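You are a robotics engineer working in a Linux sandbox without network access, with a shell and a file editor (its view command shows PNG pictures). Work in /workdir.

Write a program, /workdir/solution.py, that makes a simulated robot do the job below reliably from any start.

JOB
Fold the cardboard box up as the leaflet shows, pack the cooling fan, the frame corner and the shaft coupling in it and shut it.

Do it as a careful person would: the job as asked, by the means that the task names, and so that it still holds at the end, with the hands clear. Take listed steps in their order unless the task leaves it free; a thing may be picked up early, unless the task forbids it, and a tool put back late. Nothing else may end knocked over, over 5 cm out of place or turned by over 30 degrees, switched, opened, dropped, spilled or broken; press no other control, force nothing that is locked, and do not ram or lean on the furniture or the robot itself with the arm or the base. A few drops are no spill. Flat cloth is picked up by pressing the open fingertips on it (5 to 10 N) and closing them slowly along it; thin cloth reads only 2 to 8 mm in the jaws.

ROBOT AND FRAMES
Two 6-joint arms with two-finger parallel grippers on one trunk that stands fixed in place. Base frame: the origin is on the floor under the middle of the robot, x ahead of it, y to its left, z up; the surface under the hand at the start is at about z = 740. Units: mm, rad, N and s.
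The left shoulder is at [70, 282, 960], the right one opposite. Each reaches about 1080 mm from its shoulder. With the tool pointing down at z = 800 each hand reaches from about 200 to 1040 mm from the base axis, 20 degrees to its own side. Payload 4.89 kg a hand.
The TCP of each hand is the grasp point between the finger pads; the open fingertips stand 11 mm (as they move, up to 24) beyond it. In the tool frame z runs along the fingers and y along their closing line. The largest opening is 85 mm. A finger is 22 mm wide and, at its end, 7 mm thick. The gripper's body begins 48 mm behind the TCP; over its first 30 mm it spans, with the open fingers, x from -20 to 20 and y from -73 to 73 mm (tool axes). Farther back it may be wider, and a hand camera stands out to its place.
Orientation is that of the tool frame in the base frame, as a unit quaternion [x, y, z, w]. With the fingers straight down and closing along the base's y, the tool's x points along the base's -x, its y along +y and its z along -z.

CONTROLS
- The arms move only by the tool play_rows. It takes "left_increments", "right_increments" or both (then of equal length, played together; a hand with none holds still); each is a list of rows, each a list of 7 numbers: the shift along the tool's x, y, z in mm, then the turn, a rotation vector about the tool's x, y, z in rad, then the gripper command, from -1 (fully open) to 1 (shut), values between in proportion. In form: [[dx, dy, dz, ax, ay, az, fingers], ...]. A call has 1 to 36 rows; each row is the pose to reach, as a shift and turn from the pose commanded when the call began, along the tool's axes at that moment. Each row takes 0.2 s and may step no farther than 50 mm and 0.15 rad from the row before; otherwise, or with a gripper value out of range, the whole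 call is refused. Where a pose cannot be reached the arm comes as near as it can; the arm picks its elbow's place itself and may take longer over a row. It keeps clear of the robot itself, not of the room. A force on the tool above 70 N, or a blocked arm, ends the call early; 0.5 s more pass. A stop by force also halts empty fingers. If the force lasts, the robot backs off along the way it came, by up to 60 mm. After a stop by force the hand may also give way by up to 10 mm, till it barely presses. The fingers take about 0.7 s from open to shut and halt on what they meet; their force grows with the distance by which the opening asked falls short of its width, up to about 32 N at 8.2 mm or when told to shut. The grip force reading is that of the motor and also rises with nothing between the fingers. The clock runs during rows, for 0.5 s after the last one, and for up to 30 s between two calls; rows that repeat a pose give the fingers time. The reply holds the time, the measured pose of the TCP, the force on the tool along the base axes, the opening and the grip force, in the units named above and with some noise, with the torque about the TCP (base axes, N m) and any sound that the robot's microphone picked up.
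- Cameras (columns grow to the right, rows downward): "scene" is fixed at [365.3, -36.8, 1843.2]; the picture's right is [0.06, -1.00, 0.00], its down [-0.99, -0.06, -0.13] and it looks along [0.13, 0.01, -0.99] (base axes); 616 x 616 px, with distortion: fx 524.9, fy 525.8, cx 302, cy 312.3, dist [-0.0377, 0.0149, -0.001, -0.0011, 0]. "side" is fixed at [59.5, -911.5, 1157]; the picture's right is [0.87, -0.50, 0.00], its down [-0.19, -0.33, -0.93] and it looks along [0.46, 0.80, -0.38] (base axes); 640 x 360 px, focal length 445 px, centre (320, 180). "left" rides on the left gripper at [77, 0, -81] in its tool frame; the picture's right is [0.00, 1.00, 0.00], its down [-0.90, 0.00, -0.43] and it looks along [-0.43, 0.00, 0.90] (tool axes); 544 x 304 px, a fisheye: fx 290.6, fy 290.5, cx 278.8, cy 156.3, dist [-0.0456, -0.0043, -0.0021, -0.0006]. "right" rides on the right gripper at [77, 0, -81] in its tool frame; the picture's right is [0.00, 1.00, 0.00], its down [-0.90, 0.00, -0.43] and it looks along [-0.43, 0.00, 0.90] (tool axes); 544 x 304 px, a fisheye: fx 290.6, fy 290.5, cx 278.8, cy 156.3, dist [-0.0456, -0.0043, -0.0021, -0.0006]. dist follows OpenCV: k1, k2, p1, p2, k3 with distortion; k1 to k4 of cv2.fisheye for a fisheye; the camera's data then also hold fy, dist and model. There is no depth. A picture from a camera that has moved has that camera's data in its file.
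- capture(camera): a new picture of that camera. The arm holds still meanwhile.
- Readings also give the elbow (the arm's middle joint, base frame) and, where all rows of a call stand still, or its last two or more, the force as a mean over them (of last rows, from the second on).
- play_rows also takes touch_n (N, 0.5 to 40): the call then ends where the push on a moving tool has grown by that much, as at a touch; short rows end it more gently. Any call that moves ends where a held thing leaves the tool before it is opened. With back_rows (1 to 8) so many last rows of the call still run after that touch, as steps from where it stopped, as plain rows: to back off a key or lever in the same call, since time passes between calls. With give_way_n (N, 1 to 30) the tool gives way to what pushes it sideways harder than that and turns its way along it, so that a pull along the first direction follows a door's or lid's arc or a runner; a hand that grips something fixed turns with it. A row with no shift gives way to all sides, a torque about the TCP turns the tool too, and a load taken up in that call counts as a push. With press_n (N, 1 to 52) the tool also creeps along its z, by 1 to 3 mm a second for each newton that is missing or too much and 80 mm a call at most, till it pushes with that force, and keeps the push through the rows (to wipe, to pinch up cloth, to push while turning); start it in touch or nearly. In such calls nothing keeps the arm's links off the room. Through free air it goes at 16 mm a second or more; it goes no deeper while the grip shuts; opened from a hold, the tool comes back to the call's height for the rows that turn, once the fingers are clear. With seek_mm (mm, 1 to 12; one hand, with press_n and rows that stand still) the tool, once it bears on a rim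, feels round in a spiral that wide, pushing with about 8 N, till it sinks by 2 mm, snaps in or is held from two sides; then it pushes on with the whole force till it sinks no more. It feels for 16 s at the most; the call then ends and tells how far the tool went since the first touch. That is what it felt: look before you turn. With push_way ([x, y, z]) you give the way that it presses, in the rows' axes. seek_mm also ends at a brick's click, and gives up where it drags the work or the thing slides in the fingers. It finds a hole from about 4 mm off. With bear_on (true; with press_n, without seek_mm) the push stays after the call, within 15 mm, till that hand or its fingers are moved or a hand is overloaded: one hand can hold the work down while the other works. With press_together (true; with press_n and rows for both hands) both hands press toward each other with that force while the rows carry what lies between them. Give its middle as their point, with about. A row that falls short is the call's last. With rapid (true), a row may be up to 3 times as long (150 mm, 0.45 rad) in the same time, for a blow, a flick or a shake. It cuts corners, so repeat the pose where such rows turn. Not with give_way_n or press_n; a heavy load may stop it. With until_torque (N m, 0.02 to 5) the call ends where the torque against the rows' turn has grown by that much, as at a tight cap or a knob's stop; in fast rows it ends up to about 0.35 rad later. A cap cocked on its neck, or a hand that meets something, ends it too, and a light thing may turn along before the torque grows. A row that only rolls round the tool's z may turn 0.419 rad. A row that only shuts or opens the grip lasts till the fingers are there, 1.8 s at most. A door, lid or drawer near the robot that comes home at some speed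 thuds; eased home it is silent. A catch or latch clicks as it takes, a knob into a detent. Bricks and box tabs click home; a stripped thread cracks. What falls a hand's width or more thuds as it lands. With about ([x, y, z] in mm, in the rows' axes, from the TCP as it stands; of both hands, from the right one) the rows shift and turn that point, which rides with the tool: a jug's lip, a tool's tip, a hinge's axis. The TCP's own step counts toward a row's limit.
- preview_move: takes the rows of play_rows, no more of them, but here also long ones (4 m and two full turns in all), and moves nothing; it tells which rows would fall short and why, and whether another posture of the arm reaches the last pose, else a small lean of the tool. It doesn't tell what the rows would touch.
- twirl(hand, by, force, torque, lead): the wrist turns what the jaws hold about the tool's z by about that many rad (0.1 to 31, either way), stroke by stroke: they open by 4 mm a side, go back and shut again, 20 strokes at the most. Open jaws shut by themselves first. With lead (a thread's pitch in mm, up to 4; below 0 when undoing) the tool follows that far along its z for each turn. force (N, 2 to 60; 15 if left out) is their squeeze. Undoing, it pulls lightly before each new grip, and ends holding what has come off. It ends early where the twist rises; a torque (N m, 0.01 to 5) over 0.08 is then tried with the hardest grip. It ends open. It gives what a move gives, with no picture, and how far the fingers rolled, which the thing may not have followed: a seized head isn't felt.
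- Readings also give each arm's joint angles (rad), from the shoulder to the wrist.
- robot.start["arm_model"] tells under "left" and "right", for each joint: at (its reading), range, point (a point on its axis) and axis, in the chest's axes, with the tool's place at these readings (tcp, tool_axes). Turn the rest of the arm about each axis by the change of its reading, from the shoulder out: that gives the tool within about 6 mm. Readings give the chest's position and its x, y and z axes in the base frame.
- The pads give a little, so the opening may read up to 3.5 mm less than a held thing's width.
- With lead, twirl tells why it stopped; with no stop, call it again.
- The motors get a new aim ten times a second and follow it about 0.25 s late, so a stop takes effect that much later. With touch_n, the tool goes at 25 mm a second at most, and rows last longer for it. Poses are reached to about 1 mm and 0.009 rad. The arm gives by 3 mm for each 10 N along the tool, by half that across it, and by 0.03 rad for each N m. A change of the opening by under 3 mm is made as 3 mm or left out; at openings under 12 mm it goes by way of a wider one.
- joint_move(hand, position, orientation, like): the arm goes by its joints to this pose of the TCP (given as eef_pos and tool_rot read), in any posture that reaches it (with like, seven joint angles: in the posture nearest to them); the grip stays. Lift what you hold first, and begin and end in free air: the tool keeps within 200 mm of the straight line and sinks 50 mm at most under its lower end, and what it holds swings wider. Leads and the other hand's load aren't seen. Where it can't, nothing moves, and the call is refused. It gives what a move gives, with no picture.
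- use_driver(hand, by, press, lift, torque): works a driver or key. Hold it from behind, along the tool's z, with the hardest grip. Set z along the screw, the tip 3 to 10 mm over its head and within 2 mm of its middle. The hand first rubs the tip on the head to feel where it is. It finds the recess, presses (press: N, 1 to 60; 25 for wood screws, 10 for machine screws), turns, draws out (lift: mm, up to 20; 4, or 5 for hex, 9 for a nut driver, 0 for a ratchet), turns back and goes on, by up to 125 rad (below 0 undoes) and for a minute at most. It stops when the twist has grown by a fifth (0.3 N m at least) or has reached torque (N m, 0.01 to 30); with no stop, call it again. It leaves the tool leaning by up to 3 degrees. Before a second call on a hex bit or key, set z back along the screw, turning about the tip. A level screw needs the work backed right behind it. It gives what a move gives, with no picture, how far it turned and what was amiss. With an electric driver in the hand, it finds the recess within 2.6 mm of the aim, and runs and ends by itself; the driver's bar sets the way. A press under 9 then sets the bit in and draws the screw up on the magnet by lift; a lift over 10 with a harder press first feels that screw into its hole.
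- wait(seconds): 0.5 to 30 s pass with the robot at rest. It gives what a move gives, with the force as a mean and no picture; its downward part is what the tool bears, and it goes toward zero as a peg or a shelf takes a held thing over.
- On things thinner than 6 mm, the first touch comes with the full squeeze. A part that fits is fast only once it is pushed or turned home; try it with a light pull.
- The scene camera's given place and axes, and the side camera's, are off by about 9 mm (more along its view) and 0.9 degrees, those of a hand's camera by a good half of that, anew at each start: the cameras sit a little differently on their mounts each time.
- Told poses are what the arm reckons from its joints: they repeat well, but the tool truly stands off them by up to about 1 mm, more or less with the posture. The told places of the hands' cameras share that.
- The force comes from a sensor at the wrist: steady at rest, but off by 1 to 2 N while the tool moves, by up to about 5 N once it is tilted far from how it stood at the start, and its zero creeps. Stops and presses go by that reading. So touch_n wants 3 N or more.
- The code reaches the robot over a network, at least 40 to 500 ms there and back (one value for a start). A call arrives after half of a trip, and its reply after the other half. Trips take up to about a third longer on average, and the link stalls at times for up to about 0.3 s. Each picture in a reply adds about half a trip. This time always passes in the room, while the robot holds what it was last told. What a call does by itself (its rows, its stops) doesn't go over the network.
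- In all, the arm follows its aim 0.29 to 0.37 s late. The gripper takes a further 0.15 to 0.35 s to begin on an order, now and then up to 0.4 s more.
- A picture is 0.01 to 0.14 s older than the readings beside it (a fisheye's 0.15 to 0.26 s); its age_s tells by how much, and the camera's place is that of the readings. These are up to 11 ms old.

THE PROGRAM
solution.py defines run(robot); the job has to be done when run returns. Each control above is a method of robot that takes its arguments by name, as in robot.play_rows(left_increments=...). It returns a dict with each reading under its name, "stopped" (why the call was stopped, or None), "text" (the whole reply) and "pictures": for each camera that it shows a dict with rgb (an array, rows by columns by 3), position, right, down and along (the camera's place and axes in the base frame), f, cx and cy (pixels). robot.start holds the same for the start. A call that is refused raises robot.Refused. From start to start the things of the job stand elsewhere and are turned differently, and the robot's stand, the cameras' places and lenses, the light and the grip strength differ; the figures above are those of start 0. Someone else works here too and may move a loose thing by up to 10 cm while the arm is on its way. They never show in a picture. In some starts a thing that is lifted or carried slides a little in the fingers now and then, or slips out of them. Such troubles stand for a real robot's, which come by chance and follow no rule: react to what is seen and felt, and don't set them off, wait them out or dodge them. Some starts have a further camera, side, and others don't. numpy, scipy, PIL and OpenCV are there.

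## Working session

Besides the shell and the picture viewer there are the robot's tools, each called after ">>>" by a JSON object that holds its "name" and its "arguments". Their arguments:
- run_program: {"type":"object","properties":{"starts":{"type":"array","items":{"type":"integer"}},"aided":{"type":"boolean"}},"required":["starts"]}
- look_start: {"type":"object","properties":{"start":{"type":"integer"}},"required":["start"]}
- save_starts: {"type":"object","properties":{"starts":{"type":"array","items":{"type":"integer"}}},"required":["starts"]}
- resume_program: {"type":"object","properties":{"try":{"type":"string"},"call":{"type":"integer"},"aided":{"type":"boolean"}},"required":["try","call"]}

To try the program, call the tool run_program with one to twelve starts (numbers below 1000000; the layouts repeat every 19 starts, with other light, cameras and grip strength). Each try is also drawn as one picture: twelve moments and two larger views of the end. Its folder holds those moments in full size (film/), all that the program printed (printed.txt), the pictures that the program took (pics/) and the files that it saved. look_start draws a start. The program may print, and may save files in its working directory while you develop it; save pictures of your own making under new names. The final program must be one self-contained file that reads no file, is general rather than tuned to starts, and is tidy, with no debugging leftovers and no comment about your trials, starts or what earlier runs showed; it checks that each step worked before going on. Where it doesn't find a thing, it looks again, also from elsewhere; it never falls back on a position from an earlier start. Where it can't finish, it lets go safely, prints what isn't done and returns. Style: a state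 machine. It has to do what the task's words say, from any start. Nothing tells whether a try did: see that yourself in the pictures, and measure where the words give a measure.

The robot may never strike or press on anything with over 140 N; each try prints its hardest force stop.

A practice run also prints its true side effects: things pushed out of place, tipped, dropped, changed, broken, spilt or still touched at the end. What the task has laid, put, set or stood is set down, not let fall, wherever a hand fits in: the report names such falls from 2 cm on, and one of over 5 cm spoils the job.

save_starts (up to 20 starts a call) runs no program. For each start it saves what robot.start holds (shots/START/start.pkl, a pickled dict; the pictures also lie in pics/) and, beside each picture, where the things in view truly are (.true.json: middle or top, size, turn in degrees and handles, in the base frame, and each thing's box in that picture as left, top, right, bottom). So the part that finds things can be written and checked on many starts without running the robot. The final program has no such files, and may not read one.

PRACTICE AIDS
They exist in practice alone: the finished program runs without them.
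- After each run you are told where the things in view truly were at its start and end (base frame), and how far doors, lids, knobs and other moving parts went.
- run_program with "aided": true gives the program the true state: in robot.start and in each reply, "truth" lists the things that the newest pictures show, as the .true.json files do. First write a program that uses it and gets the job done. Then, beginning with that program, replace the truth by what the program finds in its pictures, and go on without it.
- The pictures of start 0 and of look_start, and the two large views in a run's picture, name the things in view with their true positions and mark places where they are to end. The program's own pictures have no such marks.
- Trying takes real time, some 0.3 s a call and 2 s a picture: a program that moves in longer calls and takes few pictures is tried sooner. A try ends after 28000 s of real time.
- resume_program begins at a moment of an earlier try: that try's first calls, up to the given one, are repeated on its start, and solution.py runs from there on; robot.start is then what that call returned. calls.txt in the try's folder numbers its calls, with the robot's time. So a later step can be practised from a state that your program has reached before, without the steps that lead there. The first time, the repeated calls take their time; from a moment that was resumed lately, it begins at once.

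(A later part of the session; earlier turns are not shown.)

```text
truly, at the end (base frame, mm): cardboard box middle [530.0, -17.0, 741.0], turned 179.0 degrees; cooling fan middle [581.0, -22.0, 753.0], turned -91.0 degrees; cardboard box inside top [530.0, -19.0, 743.0], turned 179.0 degrees; frame corner middle [528.0, -40.0, 757.0], turned -92.0 degrees; shaft coupling middle [478.0, -20.0, 758.0], turned -157.0 degrees; cardboard box wall top middle [531.0, 61.0, 796.0], turned to 90.9 degrees (shut 90.0, open 0.0); cardboard box lid middle [530.0, -24.0, 797.0], turned to 91.9 degrees (shut 90.0, open 0.0); cardboard box lid flap middle [531.0, 53.0, 774.0], turned to 87.8 degrees (shut 90.0, open 0.0); cardboard box right front ear middle [464.0, 62.0, 769.0], turned to 89.6 degrees (shut 90.0, open 0.0); cardboard box front wall middle [531.0, 65.0, 769.0], turned to 89.5 degrees (shut 90.0, open 0.0); cardboard box inner wall middle [531.0, 57.0, 769.0], turned to 88.3 degrees (shut 90.0, open 0.0); cardboard box right lid wing middle [439.0, -20.0, 776.0], turned to 92.3 degrees (shut 90.0, open 0.0); cardboard box right side middle [434.0, -16.0, 769.0], turned to 89.6 degrees (shut 90.0, open 0.0); cardboard box left front ear middle [598.0, 60.0, 769.0], turned to 89.6 degrees (shut 90.0, open 0.0); cardboard box left lid wing middle [621.0, -22.0, 776.0], turned to 92.8 degrees (shut 90.0, open 0.0); cardboard box left side middle [627.0, -18.0, 769.0], turned to 89.7 degrees (shut 90.0, open 0.0)
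truly, parts that move: cardboard box front wall turns from 90 (shut) to 0 (open) degrees: -0 at the start, -0.1 to 90.5 on the way, 89.5 at the end; cardboard box wall top turns from 90 (shut) to 0 (open) degrees: -0 at the start, -0 to 98.1 on the way, 90.9 at the end; cardboard box left front ear turns from 90 (shut) to 0 (open) degrees: -0 at the start, -59.3 to 156.6 on the way, 89.6 at the end; cardboard box inner wall turns from 90 (shut) to 0 (open) degrees: 0 at the start, 0 to 109.3 on the way, 88.3 at the end; cardboard box left side turns from 90 (shut) to 0 (open) degrees: -0 at the start, -0 to 153.2 on the way, 89.7 at the end; cardboard box right front ear turns from 90 (shut) to 0 (open) degrees: -0 at the start, -49.1 to 157.4 on the way, 89.6 at the end; cardboard box right side turns from 90 (shut) to 0 (open) degrees: 0 at the start, 0 to 149.8 on the way, 89.6 at the end; cardboard box back wall turns from 90 (shut) to 0 (open) degrees: -0 at the start, -0 to 90.5 on the way, 87.7 at the end
NEAR_SIDE: the near side panel stands at 0 degrees
The box is folded, packed and shut.

start 406: the program ran to its end; ended at 694 s after 293 calls; force stops 0; side effects: none; picture: runs/070_start406/film.png
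truly, at the start (base frame, mm): cardboard box middle [423.0, -250.0, 741.0], turned 155.0 degrees; cooling fan middle [356.0, 69.0, 758.0], turned 140.0 degrees; cardboard box inside top [423.0, -251.0, 743.0], turned 155.0 degrees; frame corner middle [417.0, 128.0, 762.0], turned 126.0 degrees; shaft coupling middle [478.0, 187.0, 763.0], turned 134.0 degrees; cardboard box leaflet middle [743.0, -226.0, 873.0], turned -88.0 degrees; cardboard box left front ear middle [581.0, -205.0, 741.0], turned to -0.0 degrees (shut 90.0, open 0.0); cardboard box left side middle [536.0, -302.0, 741.0], turned to 0.0 degrees (shut 90.0, open 0.0); cardboard box front wall middle [470.0, -151.0, 741.0], turned to -0.0 degrees (shut 90.0, open 0.0); cardboard box wall top middle [483.0, -123.0, 741.0], turned to -0.0 degrees (shut 90.0, open 0.0); cardboard box left back ear middle [490.0, -400.0, 741.0], turned to 0.0 degrees (shut 90.0, open 0.0); cardboard box inner wall middle [496.0, -95.0, 741.0], turned to -0.0 degrees (shut 90.0, open 0.0); cardboard box back wall middle [377.0, -349.0, 741.0], turned to -0.0 degrees (shut 90.0, open 0.0); spares board middle [417.0, 128.0, 744.0], turned 134.0 degrees; cardboard box right front ear middle [357.0, -100.0, 741.0], turned to -0.0 degrees (shut 90.0, open 0.0); cardboard box right side middle [311.0, -197.0, 741.0], turned to 0.0 degrees (shut 90.0, open 0.0)
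truly, at the end (base frame, mm): cardboard box middle [479.0, -297.0, 741.0], turned -170.0 degrees; cooling fan middle [530.0, -292.0, 753.0], turned 99.0 degrees; cardboard box inside top [480.0, -299.0, 743.0], turned -170.0 degrees; frame corner middle [478.0, -281.0, 757.0], turned 99.0 degrees; shaft coupling middle [430.0, -310.0, 758.0], turned 143.0 degrees; cardboard box wall top middle [466.0, -220.0, 796.0], turned to 92.0 degrees (shut 90.0, open 0.0); cardboard box lid middle [481.0, -304.0, 797.0], turned to 91.9 degrees (shut 90.0, open 0.0); cardboard box lid flap middle [468.0, -228.0, 774.0], turned to 87.8 degrees (shut 90.0, open 0.0); cardboard box right front ear middle [400.0, -231.0, 769.0], turned to 89.6 degrees (shut 90.0, open 0.0); cardboard box front wall middle [466.0, -216.0, 769.0], turned to 89.5 degrees (shut 90.0, open 0.0); cardboard box inner wall middle [467.0, -223.0, 769.0], turned to 87.2 degrees (shut 90.0, open 0.0); cardboard box right lid wing middle [390.0, -316.0, 776.0], turned to 92.5 degrees (shut 90.0, open 0.0); cardboard box right side middle [384.0, -313.0, 769.0], turned to 89.5 degrees (shut 90.0, open 0.0); cardboard box left front ear middle [532.0, -208.0, 769.0], turned to 89.6 degrees (shut 90.0, open 0.0); cardboard box left lid wing middle [570.0, -285.0, 776.0], turned to 92.9 degrees (shut 90.0, open 0.0); cardboard box left side middle [575.0, -281.0, 769.0], turned to 89.9 degrees (shut 90.0, open 0.0)
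truly, parts that move: cardboard box left front ear turns from 90 (shut) to 0 (open) degrees: -0 at the start, -58.7 to 157.6 on the way, 89.6 at the end; cardboard box left side turns from 90 (shut) to 0 (open) degrees: 0 at the start, 0 to 153.3 on the way, 89.9 at the end; cardboard box front wall turns from 90 (shut) to 0 (open) degrees: -0 at the start, -0 to 90.5 on the way, 89.5 at the end; cardboard box wall top turns from 90 (shut) to 0 (open) degrees: -0 at the start, -0 to 98.2 on the way, 92 at the end; cardboard box left back ear turns from 90 (shut) to 0 (open) degrees: 0 at the start, -58.7 to 156.8 on the way, 89.5 at the end; cardboard box inner wall turns from 90 (shut) to 0 (open) degrees: -0 at the start, -0 to 109.2 on the way, 87.2 at the end; cardboard box back wall turns from 90 (shut) to 0 (open) degrees: -0 at the start, -0.2 to 90.5 on the way, 87.7 at the end; cardboard box right front ear turns from 90 (shut) to 0 (open) degrees: -0 at the start, -52.4 to 157.7 on the way, 89.6 at the end
The box is folded, packed and shut.

start 407: the program ran to its end; ended at 806 s after 298 calls; force stops 0; side effects: none; picture: runs/070_start407/film.png
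truly, at the start (base frame, mm): cardboard box middle [431.0, -305.0, 741.0], turned -145.0 degrees; cooling fan middle [339.0, 105.0, 758.0], turned 86.0 degrees; cardboard box inside top [432.0, -306.0, 743.0], turned -145.0 degrees; frame corner middle [422.0, 89.0, 762.0], turned 72.0 degrees; shaft coupling middle [506.0, 74.0, 763.0], turned 80.0 degrees; cardboard box left back ear middle [594.0, -323.0, 741.0], turned to 0.0 degrees (shut 90.0, open 0.0); cardboard box back wall middle [493.0, -395.0, 741.0], turned to -0.0 degrees (shut 90.0, open 0.0); cardboard box left lid wing middle [647.0, -418.0, 741.0], turned to 0.0 degrees (shut 90.0, open 0.0); cardboard box left side middle [533.0, -234.0, 741.0], turned to 0.0 degrees (shut 90.0, open 0.0); cardboard box lid middle [552.0, -480.0, 741.0], turned to 0.0 degrees (shut 90.0, open 0.0); spares board middle [422.0, 89.0, 744.0], turned 80.0 degrees; cardboard box leaflet middle [797.0, -274.0, 873.0], turned -92.0 degrees; cardboard box right back ear middle [390.0, -464.0, 741.0], turned to 0.0 degrees (shut 90.0, open 0.0); cardboard box right lid wing middle [461.0, -547.0, 741.0], turned to 0.0 degrees (shut 90.0, open 0.0); cardboard box lid flap middle [609.0, -562.0, 741.0], turned to 0.0 degrees (shut 90.0, open 0.0); cardboard box left front ear middle [471.0, -146.0, 741.0], turned to -0.0 degrees (shut 90.0, open 0.0)
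truly, at the end (base frame, mm): cardboard box middle [499.0, -272.0, 741.0], turned -171.0 degrees; cooling fan middle [552.0, -268.0, 753.0], turned 98.0 degrees; cardboard box inside top [499.0, -274.0, 743.0], turned -171.0 degrees; frame corner middle [499.0, -264.0, 757.0], turned 98.0 degrees; shaft coupling middle [448.0, -286.0, 758.0], turned 86.0 degrees; cardboard box wall top middle [486.0, -195.0, 796.0], turned to 93.3 degrees (shut 90.0, open 0.0); cardboard box lid middle [500.0, -279.0, 797.0], turned to 91.8 degrees (shut 90.0, open 0.0); cardboard box lid flap middle [488.0, -203.0, 775.0], turned to 87.8 degrees (shut 90.0, open 0.0); cardboard box right front ear middle [420.0, -206.0, 769.0], turned to 89.6 degrees (shut 90.0, open 0.0); cardboard box front wall middle [486.0, -191.0, 769.0], turned to 89.5 degrees (shut 90.0, open 0.0); cardboard box inner wall middle [487.0, -199.0, 769.0], turned to 85.9 degrees (shut 90.0, open 0.0); cardboard box right lid wing middle [409.0, -290.0, 776.0], turned to 92.4 degrees (shut 90.0, open 0.0); cardboard box right side middle [404.0, -288.0, 769.0], turned to 89.8 degrees (shut 90.0, open 0.0); cardboard box left front ear middle [553.0, -184.0, 769.0], turned to 89.6 degrees (shut 90.0, open 0.0); cardboard box left lid wing middle [589.0, -261.0, 776.0], turned to 92.8 degrees (shut 90.0, open 0.0); cardboard box left side middle [594.0, -257.0, 769.0], turned to 90.0 degrees (shut 90.0, open 0.0)
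truly, parts that move: cardboard box left back ear turns from 90 (shut) to 0 (open) degrees: 0 at the start, -57 to 157 on the way, 89.5 at the end; cardboard box back wall turns from 90 (shut) to 0 (open) degrees: -0 at the start, -0.4 to 90.5 on the way, 87.7 at the end; cardboard box left lid wing turns from 90 (shut) to 0 (open) degrees: 0 at the start, 0 to 93.8 on the way, 92.8 at the end; cardboard box left side turns from 90 (shut) to 0 (open) degrees: 0 at the start, 0 to 152.6 on the way, 90 at the end; cardboard box lid turns from 90 (shut) to 0 (open) degrees: 0 at the start, -0.8 to 91.8 on the way, 91.8 at the end; cardboard box right back ear turns from 90 (shut) to 0 (open) degrees: 0 at the start, -47.6 to 157.2 on the way, 89.5 at the end; cardboard box right lid wing turns from 90 (shut) to 0 (open) degrees: 0 at the start, 0 to 93.4 on the way, 92.4 at the end; cardboard box lid flap turns from 90 (shut) to 0 (open) degrees: 0 at the start, 0 to 106.3 on the way, 87.8 at the end
The box is folded, packed and shut.

start 408: the program ran to its end; ended at 907 s after 332 calls; force stops 0; side effects: none; picture: runs/070_start408/film.png
truly, at the start (base frame, mm): cardboard box middle [420.0, -55.0, 741.0], turned -179.0 degrees; cooling fan middle [543.0, 267.0, 758.0], turned -118.0 degrees; cardboard box inside top [420.0, -57.0, 743.0], turned -179.0 degrees; frame corner middle [472.0, 315.0, 762.0], turned -132.0 degrees; shaft coupling middle [402.0, 363.0, 763.0], turned -124.0 degrees; cardboard box leaflet middle [707.0, -160.0, 873.0], turned -89.0 degrees; cardboard box left side middle [544.0, -52.0, 741.0], turned to 0.0 degrees (shut 90.0, open 0.0); spares board middle [472.0, 315.0, 744.0], turned -124.0 degrees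; cardboard box left back ear middle [547.0, -160.0, 741.0], turned to 0.0 degrees (shut 90.0, open 0.0); cardboard box left front ear middle [541.0, 56.0, 741.0], turned to -0.0 degrees (shut 90.0, open 0.0); cardboard box back wall middle [423.0, -164.0, 741.0], turned to -0.0 degrees (shut 90.0, open 0.0); cardboard box left lid wing middle [539.0, -269.0, 741.0], turned to 0.0 degrees (shut 90.0, open 0.0); cardboard box front wall middle [417.0, 54.0, 741.0], turned to -0.0 degrees (shut 90.0, open 0.0); cardboard box wall top middle [416.0, 85.0, 741.0], turned to -0.0 degrees (shut 90.0, open 0.0); cardboard box inner wall middle [415.0, 115.0, 741.0], turned to -0.0 degrees (shut 90.0, open 0.0); cardboard box lid middle [425.0, -268.0, 741.0], turned to 0.0 degrees (shut 90.0, open 0.0)
truly, at the end (base frame, mm): cardboard box middle [445.0, 62.0, 741.0], turned -180.0 degrees; cooling fan middle [498.0, 58.0, 753.0], turned -90.0 degrees; cardboard box inside top [445.0, 60.0, 743.0], turned -180.0 degrees; frame corner middle [441.0, 38.0, 757.0], turned -92.0 degrees; shaft coupling middle [394.0, 57.0, 758.0], turned -124.0 degrees; cardboard box wall top middle [444.0, 140.0, 797.0], turned to 87.2 degrees (shut 90.0, open 0.0); cardboard box lid middle [445.0, 54.0, 797.0], turned to 92.1 degrees (shut 90.0, open 0.0); cardboard box lid flap middle [444.0, 132.0, 774.0], turned to 87.6 degrees (shut 90.0, open 0.0); cardboard box right front ear middle [377.0, 140.0, 769.0], turned to 89.6 degrees (shut 90.0, open 0.0); cardboard box inner wall middle [444.0, 136.0, 770.0], turned to 92.0 degrees (shut 90.0, open 0.0); cardboard box front wall middle [444.0, 143.0, 769.0], turned to 89.5 degrees (shut 90.0, open 0.0); cardboard box right lid wing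 middle [354.0, 58.0, 776.0], turned to 92.3 degrees (shut 90.0, open 0.0); cardboard box right side middle [348.0, 61.0, 769.0], turned to 89.6 degrees (shut 90.0, open 0.0); cardboard box left front ear middle [512.0, 140.0, 769.0], turned to 89.6 degrees (shut 90.0, open 0.0); cardboard box left lid wing middle [536.0, 58.0, 776.0], turned to 92.8 degrees (shut 90.0, open 0.0); cardboard box left side middle [541.0, 62.0, 769.0], turned to 89.8 degrees (shut 90.0, open 0.0)
truly, parts that move: cardboard box left side turns from 90 (shut) to 0 (open) degrees: 0 at the start, 0 to 153.6 on the way, 89.8 at the end; cardboard box left back ear turns from 90 (shut) to 0 (open) degrees: 0 at the start, -59.9 to 156.8 on the way, 89.5 at the end; cardboard box left front ear turns from 90 (shut) to 0 (open) degrees: -0 at the start, -59.9 to 156.7 on the way, 89.6 at the end; cardboard box back wall turns from 90 (shut) to 0 (open) degrees: -0 at the start, -0 to 90.5 on the way, 87.7 at the end; cardboard box left lid wing turns from 90 (shut) to 0 (open) degrees: 0 at the start, 0 to 93.8 on the way, 92.8 at the end; cardboard box front wall turns from 90 (shut) to 0 (open) degrees: -0 at the start, -0 to 90.4 on the way, 89.5 at the end; cardboard box wall top turns from 90 (shut) to 0 (open) degrees: -0 at the start, -0 to 98 on the way, 87.2 at the end; cardboard box inner wall turns from 90 (shut) to 0 (open) degrees: -0 at the start, -0 to 110 on the way, 92 at the end
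NEAR_WING: the near wing panel stands at 14 degrees
The box is folded, packed and shut.

start 409: the program ran to its end; ended at 771 s after 315 calls; force stops 0; side effects: none; picture: runs/070_start409/film.png
truly, at the start (base frame, mm): cardboard box middle [459.0, -273.0, 741.0], turned -158.0 degrees; cooling fan middle [399.0, 22.0, 758.0], turned 153.0 degrees; cardboard box inside top [460.0, -275.0, 743.0], turned -158.0 degrees; frame corner middle [446.0, 92.0, 762.0], turned 139.0 degrees; shaft coupling middle [493.0, 163.0, 763.0], turned 147.0 degrees; cardboard box lid middle [540.0, -471.0, 741.0], turned to 0.0 degrees (shut 90.0, open 0.0); cardboard box lid flap middle [578.0, -563.0, 741.0], turned to 0.0 degrees (shut 90.0, open 0.0); cardboard box left lid wing middle [646.0, -431.0, 741.0], turned to 0.0 degrees (shut 90.0, open 0.0); cardboard box back wall middle [501.0, -374.0, 741.0], turned to -0.0 degrees (shut 90.0, open 0.0); cardboard box right lid wing middle [437.0, -517.0, 741.0], turned to 0.0 degrees (shut 90.0, open 0.0); cardboard box left back ear middle [615.0, -326.0, 741.0], turned to 0.0 degrees (shut 90.0, open 0.0); spares board middle [446.0, 92.0, 744.0], turned 147.0 degrees; cardboard box right back ear middle [385.0, -420.0, 741.0], turned to 0.0 degrees (shut 90.0, open 0.0); cardboard box left side middle [574.0, -226.0, 741.0], turned to 0.0 degrees (shut 90.0, open 0.0); cardboard box right side middle [344.0, -320.0, 741.0], turned to 0.0 degrees (shut 90.0, open 0.0); cardboard box leaflet middle [814.0, -221.0, 873.0], turned -107.0 degrees
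truly, at the end (base frame, mm): cardboard box middle [490.0, -286.0, 741.0], turned -169.0 degrees; cooling fan middle [541.0, -280.0, 753.0], turned 101.0 degrees; cardboard box inside top [490.0, -288.0, 743.0], turned -169.0 degrees; frame corner middle [489.0, -289.0, 764.0], turned 100.0 degrees; shaft coupling middle [440.0, -300.0, 758.0], turned 157.0 degrees; cardboard box wall top middle [475.0, -209.0, 796.0], turned to 93.6 degrees (shut 90.0, open 0.0); cardboard box lid middle [491.0, -293.0, 797.0], turned to 91.6 degrees (shut 90.0, open 0.0); cardboard box lid flap middle [476.0, -217.0, 775.0], turned to 88.0 degrees (shut 90.0, open 0.0); cardboard box right front ear middle [409.0, -222.0, 769.0], turned to 89.6 degrees (shut 90.0, open 0.0); cardboard box front wall middle [474.0, -206.0, 769.0], turned to 89.5 degrees (shut 90.0, open 0.0); cardboard box inner wall middle [475.0, -213.0, 769.0], turned to 85.7 degrees (shut 90.0, open 0.0); cardboard box right lid wing middle [401.0, -307.0, 776.0], turned to 92.2 degrees (shut 90.0, open 0.0); cardboard box right side middle [395.0, -305.0, 769.0], turned to 89.6 degrees (shut 90.0, open 0.0); cardboard box left front ear middle [541.0, -196.0, 769.0], turned to 89.6 degrees (shut 90.0, open 0.0); cardboard box left lid wing middle [580.0, -272.0, 776.0], turned to 93.0 degrees (shut 90.0, open 0.0); cardboard box left side middle [585.0, -268.0, 769.0], turned to 89.7 degrees (shut 90.0, open 0.0)
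truly, parts that move: cardboard box lid turns from 90 (shut) to 0 (open) degrees: 0 at the start, -1.3 to 91.6 on the way, 91.6 at the end; cardboard box lid flap turns from 90 (shut) to 0 (open) degrees: 0 at the start, 0 to 105.3 on the way, 88 at the end; cardboard box left lid wing turns from 90 (shut) to 0 (open) degrees: 0 at the start, 0 to 93.8 on the way, 93 at the end; cardboard box back wall turns from 90 (shut) to 0 (open) degrees: -0 at the start, -0.1 to 90.5 on the way, 87.6 at the end; cardboard box right lid wing turns from 90 (shut) to 0 (open) degrees: 0 at the start, 0 to 93 on the way, 92.2 at the end; cardboard box left back ear turns from 90 (shut) to 0 (open) degrees: 0 at the start, -59.8 to 157 on the way, 89.5 at the end; cardboard box right back ear turns from 90 (shut) to 0 (open) degrees: 0 at the start, -47.3 to 156.7 on the way, 89.5 at the end; cardboard box left side turns from 90 (shut) to 0 (open) degrees: 0 at the start, 0 to 153.5 on the way, 89.7 at the end
PACK: stopped in row 9 (left hand): the held thing left the tool; the commanded pose is now the measured one
The box is folded, packed and shut.

start 410: the program ran to its end; ended at 777 s after 283 calls; force stops 0; side effects: none; picture: runs/070_start410/film.png
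truly, at the start (base frame, mm): cardboard box middle [382.0, -161.0, 741.0], turned -170.0 degrees; cooling fan middle [387.0, 141.0, 758.0], turned 77.0 degrees; cardboard box inside top [383.0, -163.0, 743.0], turned -170.0 degrees; frame corner middle [467.0, 113.0, 762.0], turned 63.0 degrees; shaft coupling middle [547.0, 85.0, 763.0], turned 71.0 degrees; spares board middle [467.0, 113.0, 744.0], turned 71.0 degrees; cardboard box leaflet middle [739.0, -201.0, 873.0], turned -87.0 degrees; cardboard box left lid wing middle [530.0, -356.0, 741.0], turned to 0.0 degrees (shut 90.0, open 0.0); cardboard box left front ear middle [486.0, -34.0, 741.0], turned to -0.0 degrees (shut 90.0, open 0.0); cardboard box left back ear middle [523.0, -246.0, 741.0], turned to 0.0 degrees (shut 90.0, open 0.0); cardboard box inner wall middle [353.0, 7.0, 741.0], turned to -0.0 degrees (shut 90.0, open 0.0); cardboard box lid middle [418.0, -372.0, 741.0], turned to 0.0 degrees (shut 90.0, open 0.0); cardboard box lid flap middle [435.0, -470.0, 741.0], turned to 0.0 degrees (shut 90.0, open 0.0); cardboard box wall top middle [359.0, -23.0, 741.0], turned to -0.0 degrees (shut 90.0, open 0.0); trial print middle [930.0, 250.0, 785.0], turned -76.0 degrees; cardboard box front wall middle [364.0, -54.0, 741.0], turned to -0.0 degrees (shut 90.0, open 0.0)
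truly, at the end (base frame, mm): cardboard box middle [478.0, -292.0, 741.0], turned -171.0 degrees; cooling fan middle [528.0, -288.0, 753.0], turned 100.0 degrees; cardboard box inside top [478.0, -293.0, 743.0], turned -171.0 degrees; frame corner middle [476.0, -276.0, 757.0], turned 99.0 degrees; shaft coupling middle [425.0, -303.0, 758.0], turned 80.0 degrees; cardboard box wall top middle [465.0, -214.0, 796.0], turned to 91.2 degrees (shut 90.0, open 0.0); cardboard box lid middle [479.0, -299.0, 799.0], turned to 90.8 degrees (shut 90.0, open 0.0); cardboard box lid flap middle [466.0, -222.0, 778.0], turned to 88.7 degrees (shut 90.0, open 0.0); cardboard box right front ear middle [399.0, -225.0, 769.0], turned to 89.6 degrees (shut 90.0, open 0.0); cardboard box front wall middle [465.0, -211.0, 769.0], turned to 89.5 degrees (shut 90.0, open 0.0); cardboard box inner wall middle [466.0, -218.0, 769.0], turned to 88.0 degrees (shut 90.0, open 0.0); cardboard box right lid wing middle [389.0, -310.0, 778.0], turned to 92.3 degrees (shut 90.0, open 0.0); cardboard box right side middle [383.0, -308.0, 769.0], turned to 89.6 degrees (shut 90.0, open 0.0); cardboard box left front ear middle [531.0, -203.0, 769.0], turned to 89.6 degrees (shut 90.0, open 0.0); cardboard box left lid wing middle [568.0, -280.0, 778.0], turned to 92.7 degrees (shut 90.0, open 0.0); cardboard box left side middle [573.0, -276.0, 769.0], turned to 89.8 degrees (shut 90.0, open 0.0)
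truly, parts that move: cardboard box left lid wing turns from 90 (shut) to 0 (open) degrees: 0 at the start, 0 to 93.7 on the way, 92.7 at the end; cardboard box left front ear turns from 90 (shut) to 0 (open) degrees: -0 at the start, -58.4 to 157.2 on the way, 89.6 at the end; cardboard box left back ear turns from 90 (shut) to 0 (open) degrees: 0 at the start, -58.4 to 156.9 on the way, 89.5 at the end; cardboard box inner wall turns from 90 (shut) to 0 (open) degrees: -0 at the start, -0 to 108.6 on the way, 88 at the end; cardboard box lid turns from 90 (shut) to 0 (open) degrees: 0 at the start, -1.3 to 90.8 on the way, 90.8 at the end; cardboard box lid flap turns from 90 (shut) to 0 (open) degrees: 0 at the start, 0 to 104.8 on the way, 88.7 at the end; cardboard box wall top turns from 90 (shut) to 0 (open) degrees: -0 at the start, -0 to 98 on the way, 91.2 at the end; cardboard box front wall turns from 90 (shut) to 0 (open) degrees: -0 at the start, -0 to 90.4 on the way, 89.5 at the end
The box is folded, packed and shut.

start 411: the program ran to its end; ended at 709 s after 299 calls; force stops 0; side effects: none; picture: runs/070_start411/film.png
truly, at the start (base frame, mm): cardboard box middle [397.0, -55.0, 741.0], turned 179.0 degrees; cooling fan middle [353.0, 381.0, 758.0], turned 21.0 degrees; cardboard box inside top [397.0, -57.0, 743.0], turned 179.0 degrees; frame corner middle [375.0, 299.0, 762.0], turned 7.0 degrees; shaft coupling middle [397.0, 216.0, 763.0], turned 15.0 degrees; cardboard box left side middle [522.0, -58.0, 741.0], turned to 0.0 degrees (shut 90.0, open 0.0); cardboard box leaflet middle [778.0, -12.0, 873.0], turned -96.0 degrees; cardboard box left front ear middle [524.0, 50.0, 741.0], turned to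 -0.0 degrees (shut 90.0, open 0.0); cardboard box left back ear middle [519.0, -166.0, 741.0], turned to 0.0 degrees (shut 90.0, open 0.0); spares board middle [375.0, 299.0, 744.0], turned 15.0 degrees; cardboard box front wall middle [400.0, 54.0, 741.0], turned to -0.0 degrees (shut 90.0, open 0.0); cardboard box back wall middle [395.0, -165.0, 741.0], turned to -0.0 degrees (shut 90.0, open 0.0); cardboard box wall top middle [400.0, 85.0, 741.0], turned to -0.0 degrees (shut 90.0, open 0.0); cardboard box inner wall middle [401.0, 115.0, 741.0], turned to 0.0 degrees (shut 90.0, open 0.0); cardboard box left lid wing middle [506.0, -274.0, 741.0], turned to 0.0 degrees (shut 90.0, open 0.0); cardboard box lid middle [393.0, -268.0, 741.0], turned to 0.0 degrees (shut 90.0, open 0.0)
truly, at the end (base frame, mm): cardboard box middle [525.0, -24.0, 741.0], turned 170.0 degrees; cooling fan middle [576.0, -36.0, 753.0], turned 79.0 degrees; cardboard box inside top [524.0, -25.0, 743.0], turned 170.0 degrees; frame corner middle [525.0, -10.0, 757.0], turned 79.0 degrees; shaft coupling middle [471.0, -19.0, 758.0], turned 3.0 degrees; cardboard box wall top middle [538.0, 54.0, 797.0], turned to 87.8 degrees (shut 90.0, open 0.0); cardboard box lid middle [523.0, -31.0, 797.0], turned to 92.0 degrees (shut 90.0, open 0.0); cardboard box lid flap middle [537.0, 46.0, 774.0], turned to 87.8 degrees (shut 90.0, open 0.0); cardboard box right front ear middle [472.0, 65.0, 769.0], turned to 89.6 degrees (shut 90.0, open 0.0); cardboard box inner wall middle [538.0, 50.0, 770.0], turned to 91.4 degrees (shut 90.0, open 0.0); cardboard box front wall middle [539.0, 57.0, 769.0], turned to 89.5 degrees (shut 90.0, open 0.0); cardboard box right lid wing middle [434.0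, -11.0, 776.0], turned to 92.1 degrees (shut 90.0, open 0.0); cardboard box right side middle [429.0, -7.0, 769.0], turned to 89.3 degrees (shut 90.0, open 0.0); cardboard box left front ear middle [605.0, 42.0, 769.0], turned to 89.6 degrees (shut 90.0, open 0.0); cardboard box left lid wing middle [614.0, -43.0, 776.0], turned to 92.7 degrees (shut 90.0, open 0.0); cardboard box left side middle [620.0, -41.0, 769.0], turned to 89.4 degrees (shut 90.0, open 0.0)
truly, parts that move: cardboard box left side turns from 90 (shut) to 0 (open) degrees: 0 at the start, 0 to 154.4 on the way, 89.4 at the end; cardboard box left front ear turns from 90 (shut) to 0 (open) degrees: -0 at the start, -62.2 to 156.9 on the way, 89.6 at the end; cardboard box left back ear turns from 90 (shut) to 0 (open) degrees: 0 at the start, -62.2 to 157 on the way, 89.5 at the end; cardboard box front wall turns from 90 (shut) to 0 (open) degrees: -0 at the start, -0 to 90.5 on the way, 89.5 at the end; cardboard box back wall turns from 90 (shut) to 0 (open) degrees: -0 at the start, -0 to 90.5 on the way, 87.7 at the end; cardboard box wall top turns from 90 (shut) to 0 (open) degrees: -0 at the start, -0 to 98.1 on the way, 87.8 at the end; cardboard box inner wall turns from 90 (shut) to 0 (open) degrees: 0 at the start, 0 to 109.2 on the way, 91.4 at the end; cardboard box left lid wing turns from 90 (shut) to 0 (open) degrees: 0 at the start, 0 to 93.6 on the way, 92.7 at the end
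NEAR_WING: the near wing panel stands at 20 degrees
The box is folded, packed and shut.
```

View /workdir/runs/070_start409/film.png

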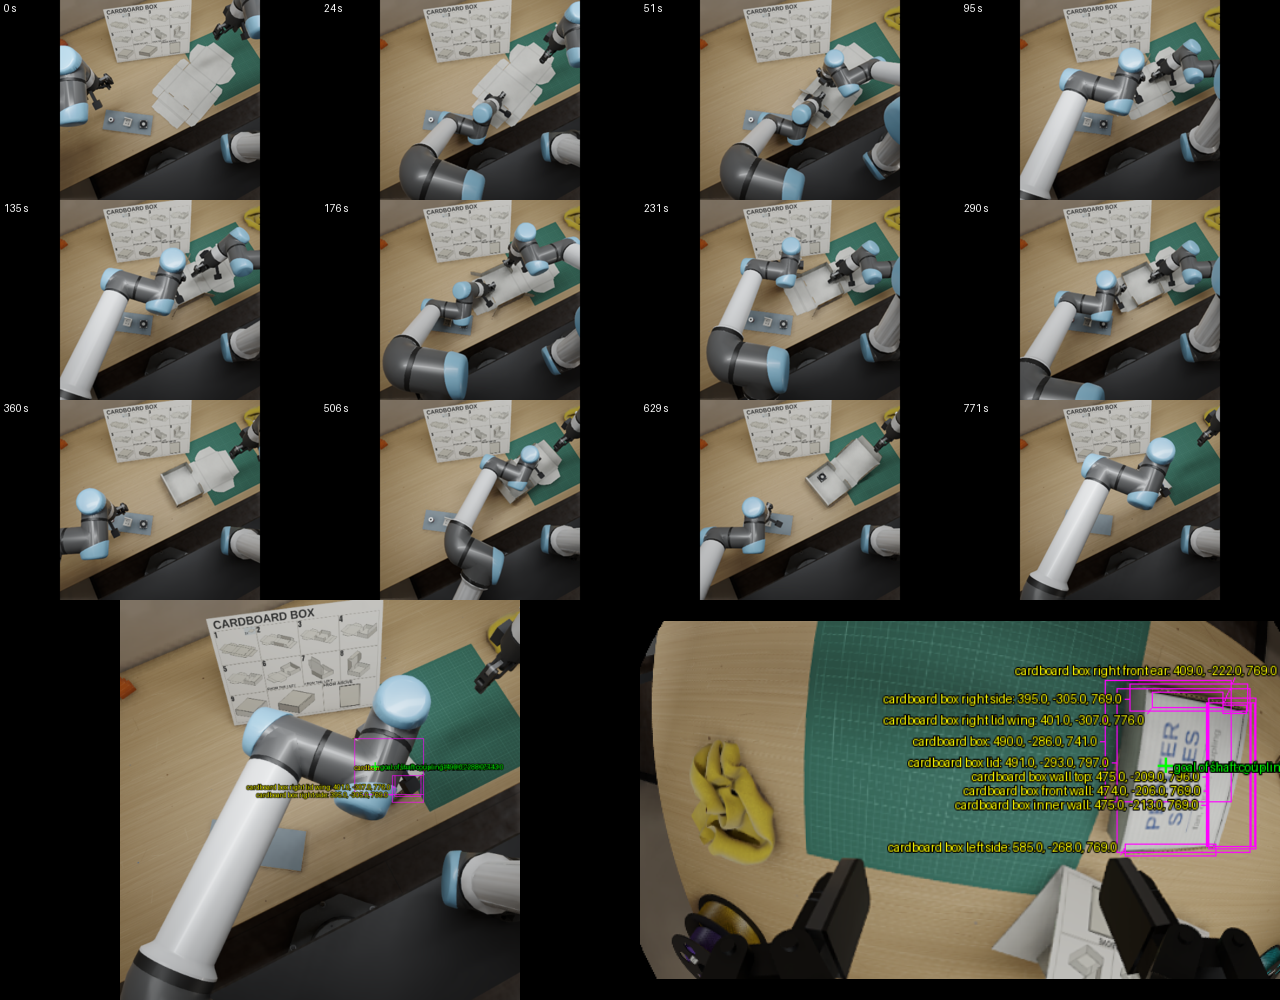

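```bash
cd /workdir && ls runs/070_start409 runs/070_start409/pics | tail -50; cat runs/070_start409/printed.txt; tail -110 runs/070_start409/calls.txt | cut -c1-220
```

```text
260_left.json
260_left.png
261_right.json
261_right.png
263_left.json
263_left.png
265_left.json
265_left.png
267_left.json
267_left.png
276_right.json
276_right.png
282_left.json
282_left.png
284_left.json
284_left.png
286_left.json
286_left.png
298_left.json
298_left.png
299_right.json
299_right.png
301_left.json
301_left.png
303_left.json
303_left.png
305_left.json
305_left.png
314_right.json
314_right.png
320_left.json
320_left.png
322_left.json
322_left.png
324_left.json
324_left.png
333_right.json
333_right.png
335_right.json
335_right.png
341_left.json
341_left.png
344_left.json
344_left.png
345_right.json
345_right.png
360_left.json
360_left.png
361_right.json
361_right.png
PACK: stopped in row 9 (left hand): the held thing left the tool; the commanded pose is now the measured one
The box is folded, packed and shut.
206 541.5 s capture
207 545.7 s play_rows
208 548.4 s play_rows
209 548.5 s capture
210 548.8 s capture
211 552.2 s play_rows
212 557.5 s play_rows
213 560.1 s play_rows
214 562.1 s play_rows
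215 566.2 s play_rows
216 570.0 s play_rows
217 572.9 s play_rows
218 577.1 s play_rows
219 577.3 s capture
220 577.6 s capture
221 580.3 s play_rows
222 580.4 s capture
223 584.0 s play_rows
224 584.2 s capture
225 586.7 s play_rows
226 586.9 s capture
227 590.2 s play_rows
228 594.1 s play_rows
229 596.0 s play_rows
230 597.9 s play_rows
231 600.1 s play_rows
232 602.0 s play_rows
233 606.2 s play_rows
234 606.4 s capture
235 610.3 s play_rows
236 612.7 s play_rows
237 615.4 s play_rows
238 617.2 s play_rows
239 619.5 s play_rows
240 619.6 s capture
241 623.2 s play_rows
242 623.3 s capture
243 625.6 s play_rows
244 625.7 s capture
245 628.6 s play_rows
246 632.4 s play_rows
247 634.3 s play_rows
248 636.2 s play_rows
249 638.4 s play_rows
250 640.3 s play_rows
251 642.7 s play_rows
252 644.2 s play_rows
253 646.8 s play_rows
254 648.9 s play_rows
255 649.0 s capture
256 649.3 s capture
257 651.7 s play_rows
258 651.8 s capture
259 654.4 s play_rows
260 654.5 s capture
261 657.0 s play_rows
262 657.2 s capture
263 660.1 s play_rows
264 664.0 s play_rows
265 666.0 s play_rows
266 667.9 s play_rows
267 670.1 s play_rows
268 671.9 s play_rows
269 675.6 s play_rows
270 675.7 s capture
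271 679.8 s play_rows
272 681.8 s play_rows
273 684.4 s play_rows
274 686.3 s play_rows
275 688.3 s play_rows
276 688.5 s capture
277 692.1 s play_rows
278 692.2 s capture
279 694.4 s play_rows
280 694.6 s capture
281 696.5 s play_rows
282 700.3 s play_rows
283 702.3 s play_rows
284 704.2 s play_rows
285 707.0 s play_rows
286 708.9 s play_rows
287 714.1 s play_rows
288 714.2 s capture
289 716.2 s play_rows
290 716.3 s capture
291 720.1 s play_rows
292 722.6 s play_rows
293 725.3 s play_rows
294 727.1 s play_rows
295 729.1 s play_rows
296 729.3 s capture
297 729.6 s preview_move
298 731.6 s play_rows
299 731.8 s capture
300 732.1 s capture
301 736.6 s play_rows
302 738.7 s play_rows
303 744.9 s play_rows
304 749.2 s play_rows
305 751.8 s play_rows
306 754.5 s play_rows
307 756.9 s play_rows
308 758.3 s play_rows
309 760.7 s play_rows
310 762.3 s play_rows
311 764.2 s play_rows
312 766.2 s play_rows
313 770.3 s play_rows
314 770.4 s capture
315 770.7 s capture
```

```bash
cd /workdir && sed -n '1440,1656p' solution.py
```

```text
        raise Trouble("the tabs have not gone home")

    def check_front_wall(self):
        self.shape.update(TASKS[State.INNER_WALL].result)
        self.look(front=(35, 90))
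        if self.shape["front"] < 78:
            self.arms.clicks = 0
            self.shape.update(SPRUNG)
            raise Trouble("the inner wall has sprung out again")

    def fold_back_wall(self):
        """Tips the box on to its back wall, which the table folds square, and stands it up again."""
        arms, hand = self.arms, "right"
        task = self.prepare()
        self.stand_aside("left", self.pose, 380)
        self.grip_wall(hand, TIPPING_GRIP, 4)
        arc = [tipped(TIPPING_GRIP, angle) for angle in np.linspace(0, 90, 21)]
        self.move_by_wall(hand, *arc[1:], To(rows=15))
        self.move_by_wall(hand, *arc[-2:7:-1])
        self.lower_floor(hand, TIPPING_GRIP, 36)
        self.shape.update(task.result)
        self.let_go_of_wall(hand)
        arms.travel({hand: [To((60, -20, self.VIEW_HEIGHT), DOWN), self.view_pose(hand)]})
        self.look(back=(0, 90))
        if self.shape["back"] < 20:
            raise Trouble("the back wall has not come up")
        return self.next_state()

    def stand_box(self):
        """Puts the box, which has been lying on its lid, back on its floor."""
        self.release()
        self.look()
        if "floor" in self.shape:
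            self.carry_box(self.pose)
            self.look()
        if "floor" in self.shape:
            raise Trouble("the box does not stand on its floor")
        self.contents = self.look_inside()
        return self.next_state()

    # -- Packing --------------------------------------------------------------------------------

    def next_part(self):
        return PARTS[len(self.packed)]

    def later_places(self):
        return [self.places[part] for part in PARTS[len(self.packed) + 1:] if part in self.places]

    def may_have_fallen_at(self, at):
        was_bare = self.site.least(self.site.room, [(*at, 0)], np.zeros((1, 2)))[0] > -5
        return ((was_bare or np.linalg.norm(at - self.board) < 150)
                and all(np.linalg.norm(at - other) > 28 for other in self.later_places()))

    def sight(self, view, part, centre, reach):
        finder = PartFinder(view, view.shown(self.shape, self.pose), centre, reach)
        return finder.stray(part, self.may_have_fallen_at) if part in self.dropped else finder.find(part)

    def view_table(self, at, height):
        """A slanting view of a spot of the table (base frame) by the left hand's camera."""
        x = max(at[0] - 0.3 * height, 340)
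        aside = np.sqrt(max((0.3 * height + 77) ** 2 - (at[0] - x + 77) ** 2, 0))
        self.go_over_table("left", (x, at[1] - 0.8 * aside), height)
        return self.capture("left")

    def sight_closely(self, part, at):
        """A fallen part is looked at from straight above, as its height is not known."""
        if part not in self.dropped:
            return self.sight(self.view_table(at, 155), part, at, 60)
        self.go_over_table("left", (at[0] + 30, at[1]), 125, lean(XX, 25) @ DOWN)
        return self.sight(self.capture("left"), part, at, 60)

    def find_part(self, part):
        """Looks over the board, or the spot where the part was lost, and then from round about it."""
        for k, offset in enumerate(((0, 0), (-90, 0), (130, 0), (0, 150), (0, -150), (0, 0))):
            if k == 5:
                views = [self.view_table(placed(self.pose, (0, y)), 290) for y in (220, 420)]
                self.board = find_board([*views, self.capture("scene")], self.shape, self.pose).at
            home = self.places[part] if part in self.dropped else self.board
            view = self.view_table(home + offset, 230)
            for other in PARTS[len(self.packed) + 1:]:
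                seen = self.sight(view, other, self.board, 230)
                if seen.score > 0.3:
                    self.places[other] = seen.at
            seen = self.sight(view, part, home, 230 + 60 * self.setbacks())
            for _ in range(2):
                if seen.score > 0.28:
                    hint, seen = seen, self.sight_closely(part, seen.at)
                    if seen.score > part.sure and np.linalg.norm(seen.at - hint.at) < 25:
                        self.places[part] = seen.at
                        return seen
        raise Trouble(f"the {part.name} is not found")

    def grip_turn(self, part, seen):
        """The roll at which the open fingers stand farthest from the other things."""
        others = np.vstack([placed(self.pose, outline_points(rect(-85, 85, -70, 70), 15)[0]), *self.later_places()])
        rolls = np.arange(-60, 61, 15) if part.name == COUPLING.name else wrap(seen.turn + np.array([0, 90]), 180)

        def worth(roll):
            fingers = placed((*seen.at, roll), [(0, 45), (0, -45)])
            return min(70, np.linalg.norm(fingers[:, None] - others, axis=2).min()) - 0.15 * abs(roll)

        return max(rolls, key=worth)

    def pick(self, part):
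        arms, hand = self.arms, "left"
        seen = self.find_part(part)
        part = part._replace(**FALLEN) if part in self.dropped else part
        arms.frame = np.r_[seen.at, self.grip_turn(part, seen)]
        try:
            arms.travel({hand: [To((0, 0, 125), DOWN, part.size + 26), To((0, 0, 90))]})
            arms.lower(hand, To((0, 0, 16)))
            level = arms.feel(hand, To((0, 0, -7))).tip[2] + part.level
            arms.move(hand, To((0, 0, level + 2.5)), To((0, 0, level + 1), width=part.size + 8), REST)
            arms.move(hand, To((0, 0, level), width=0), REST, REST)
            arms.check_grip(hand, *part.held, part.name)
            self.carried = part
            arms.move(hand, To((0, 0, 30), rows=3), To((0, 0, self.CARRY_HEIGHT + part.level)), carrying=True)
            arms.check_grip(hand, *part.held, part.name)
        finally:
            arms.frame = self.pose

    def set_down(self, at):
        """Lowers the carried part at a spot till it stands, and lets go."""
        arms, hand, part = self.arms, "left", self.carried
        if not arms.move(hand, To((*at, 15 + part.level)), touch_n=5, carrying=True):
            arms.feel(hand, To((*at, -12)), carrying=True)
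        arms.check_grip(hand, *part.held, part.name)
        tip = arms.now(hand).tip
        if tip[2] > 19 + part.level:
            raise Trouble(f"something is in the way of the {part.name}")
        opening = arms.width(hand) + 14
        rise = finger_length(0) - finger_length(opening)
        arms.move(hand, To(tip + ZZ * (0.5 + rise), width=opening), REST, REST)
        self.carried = None
        arms.move(hand, To((*at, 50), rows=3), To((*at, 110)))

    def put_down(self):
        """Sets a part that is still in the hand back where it was taken from, or notes where it fell."""
        if self.carried:
            arms, part, height = self.arms, self.next_part(), self.CARRY_HEIGHT + self.carried.level
            arms.frame = np.r_[self.places[part], 0]
            try:
                arms.sync("left")
                arms.move("left", REST)
                if arms.width("left") > 2:
                    arms.move("left", To((*arms.now("left").tip[:2], height)), To((0, 0, height)), carrying=True)
                    self.set_down((0, 0))
            finally:
                if self.carried:
                    self.dropped.add(part)
                    self.places[part] = arms.measured("left")[0][:2]
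                arms.frame, self.carried = self.pose, None

    def look_inside(self):
        return Contents(self.view_table(self.pose, 170), self.pose)

    def box_has_gained(self):
        contents = self.look_inside()
        gained = contents.gained(self.contents)
        self.contents = contents if gained else self.contents
        return gained

    def pack_part(self):
        arms, hand, part = self.arms, "left", self.next_part()
        if not (self.setbacks() and self.box_has_gained()):
            slot = self.contents.free_slot(part)
            self.pick(part)
            for _ in range(3):
                arms.move(hand, To((*slot, self.CARRY_HEIGHT + self.carried.level), DOWN), REST, carrying=True, step=25)
                self.look()
                if np.linalg.norm(arms.now(hand).tip[:2] - slot) < 4:
                    break
            arms.check_grip(hand, *self.carried.held, part.name)
            self.set_down(slot)
            if not self.box_has_gained():
                raise Trouble(f"the {part.name} is not seen in the box")
        self.packed.append(part)
        return self.state if len(self.packed) < len(PARTS) else self.next_state()

    # -- Shutting -------------------------------------------------------------------------------

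    def shut_lid(self):
        """The right hand brings the lid over while the left one first backs the box and then
        steers the flap in behind the front wall."""
        arms = self.arms
        task = self.prepare()
        back, lid, flap = self.shape["back"] - 3, self.shape.get("lid", 0), self.shape["flap"]
        arms.travel({"left": [front_pose(110, 110), front_pose(95, 70)],
                     "right": [To((0, -335, 240), lean(-YY, 30) @ DOWN, 0), To((0, -345, 160), lean(-YY, 60) @ DOWN),
                               To((0, -310, 70), lean(-YY, 75) @ DOWN)]})
        arms.play({"left": [front_pose(90, 48, 2), front_pose(83.5, 48, 2)],
                   "right": [push_pose(back, lid, 22), push_pose(back, lid, 10), REST]})
        upright = [push_pose(back + k * (90 - back), max(lid, 15 * k)) for k in (0.1, 0.25, 0.4, 0.55, 0.75, 1)]
        arms.move("right", *upright, push_pose(90, max(lid, 28)), push_pose(90, max(lid, 40)), REST,
                  cup_pose(42, rows=4), REST, cup_pose(50), cup_pose(58), REST)
        self.shape.update(AJAR)
        arms.move("left", front_pose(115, 55), front_pose(125, 185), flap_pose(44, flap),
                  *[flap_pose(a, flap, 2) for a in (49, 54, 58)], REST)
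        for stretch in ([(59, 65), (60, 78), (61, 90)], [(62, 100), (63, 110), (65, 118)],
                        [(69, 123), (73, 124), (77, 122)]):
            arms.play({"left": [flap_pose(a, f, 2) for a, f in stretch] + [REST],
                       "right": [cup_pose(a, rows=2) for a, _ in stretch] + [REST]})
        arms.play({"left": [To(rows=2), front_pose(78, 72, 6), front_pose(95, 80), REST],
                   "right": [cup_pose(83, rows=3), cup_pose(86, rows=5), REST]})
        arms.move("right", cup_pose(91, rows=2), REST)
        if arms.force("right")[2] > 12:
            raise Trouble("the lid is jammed")
        arms.move("right", cup_pose(91, 15, 3), REST)
        self.shape.update(task.result)
        seen = self.look()
        if seen["lid"] + seen["back"] < 172:
            raise Trouble("the lid is not shut")
        return self.next_state()


def run(robot):
    Job(robot).run()
```

```bash
cd /workdir && python3 - <<'E'
from PIL import Image, ImageDraw
d='runs/070_start409/pics/'
n=['282_left','286_left','298_left','301_left','305_left','320_left','322_left','324_left','341_left']
W,H=544,304
im=Image.new('RGB',(W*3,H*3))
for i,k in enumerate(n):
    a=Image.open(d+k+'.png').convert('RGB'); ImageDraw.Draw(a).text((4,4),k,fill=(255,0,0)); im.paste(a,((i%3)*W,(i//3)*H))
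im.save('/tmp/m409.png')
E
```

```text
(no output)
```

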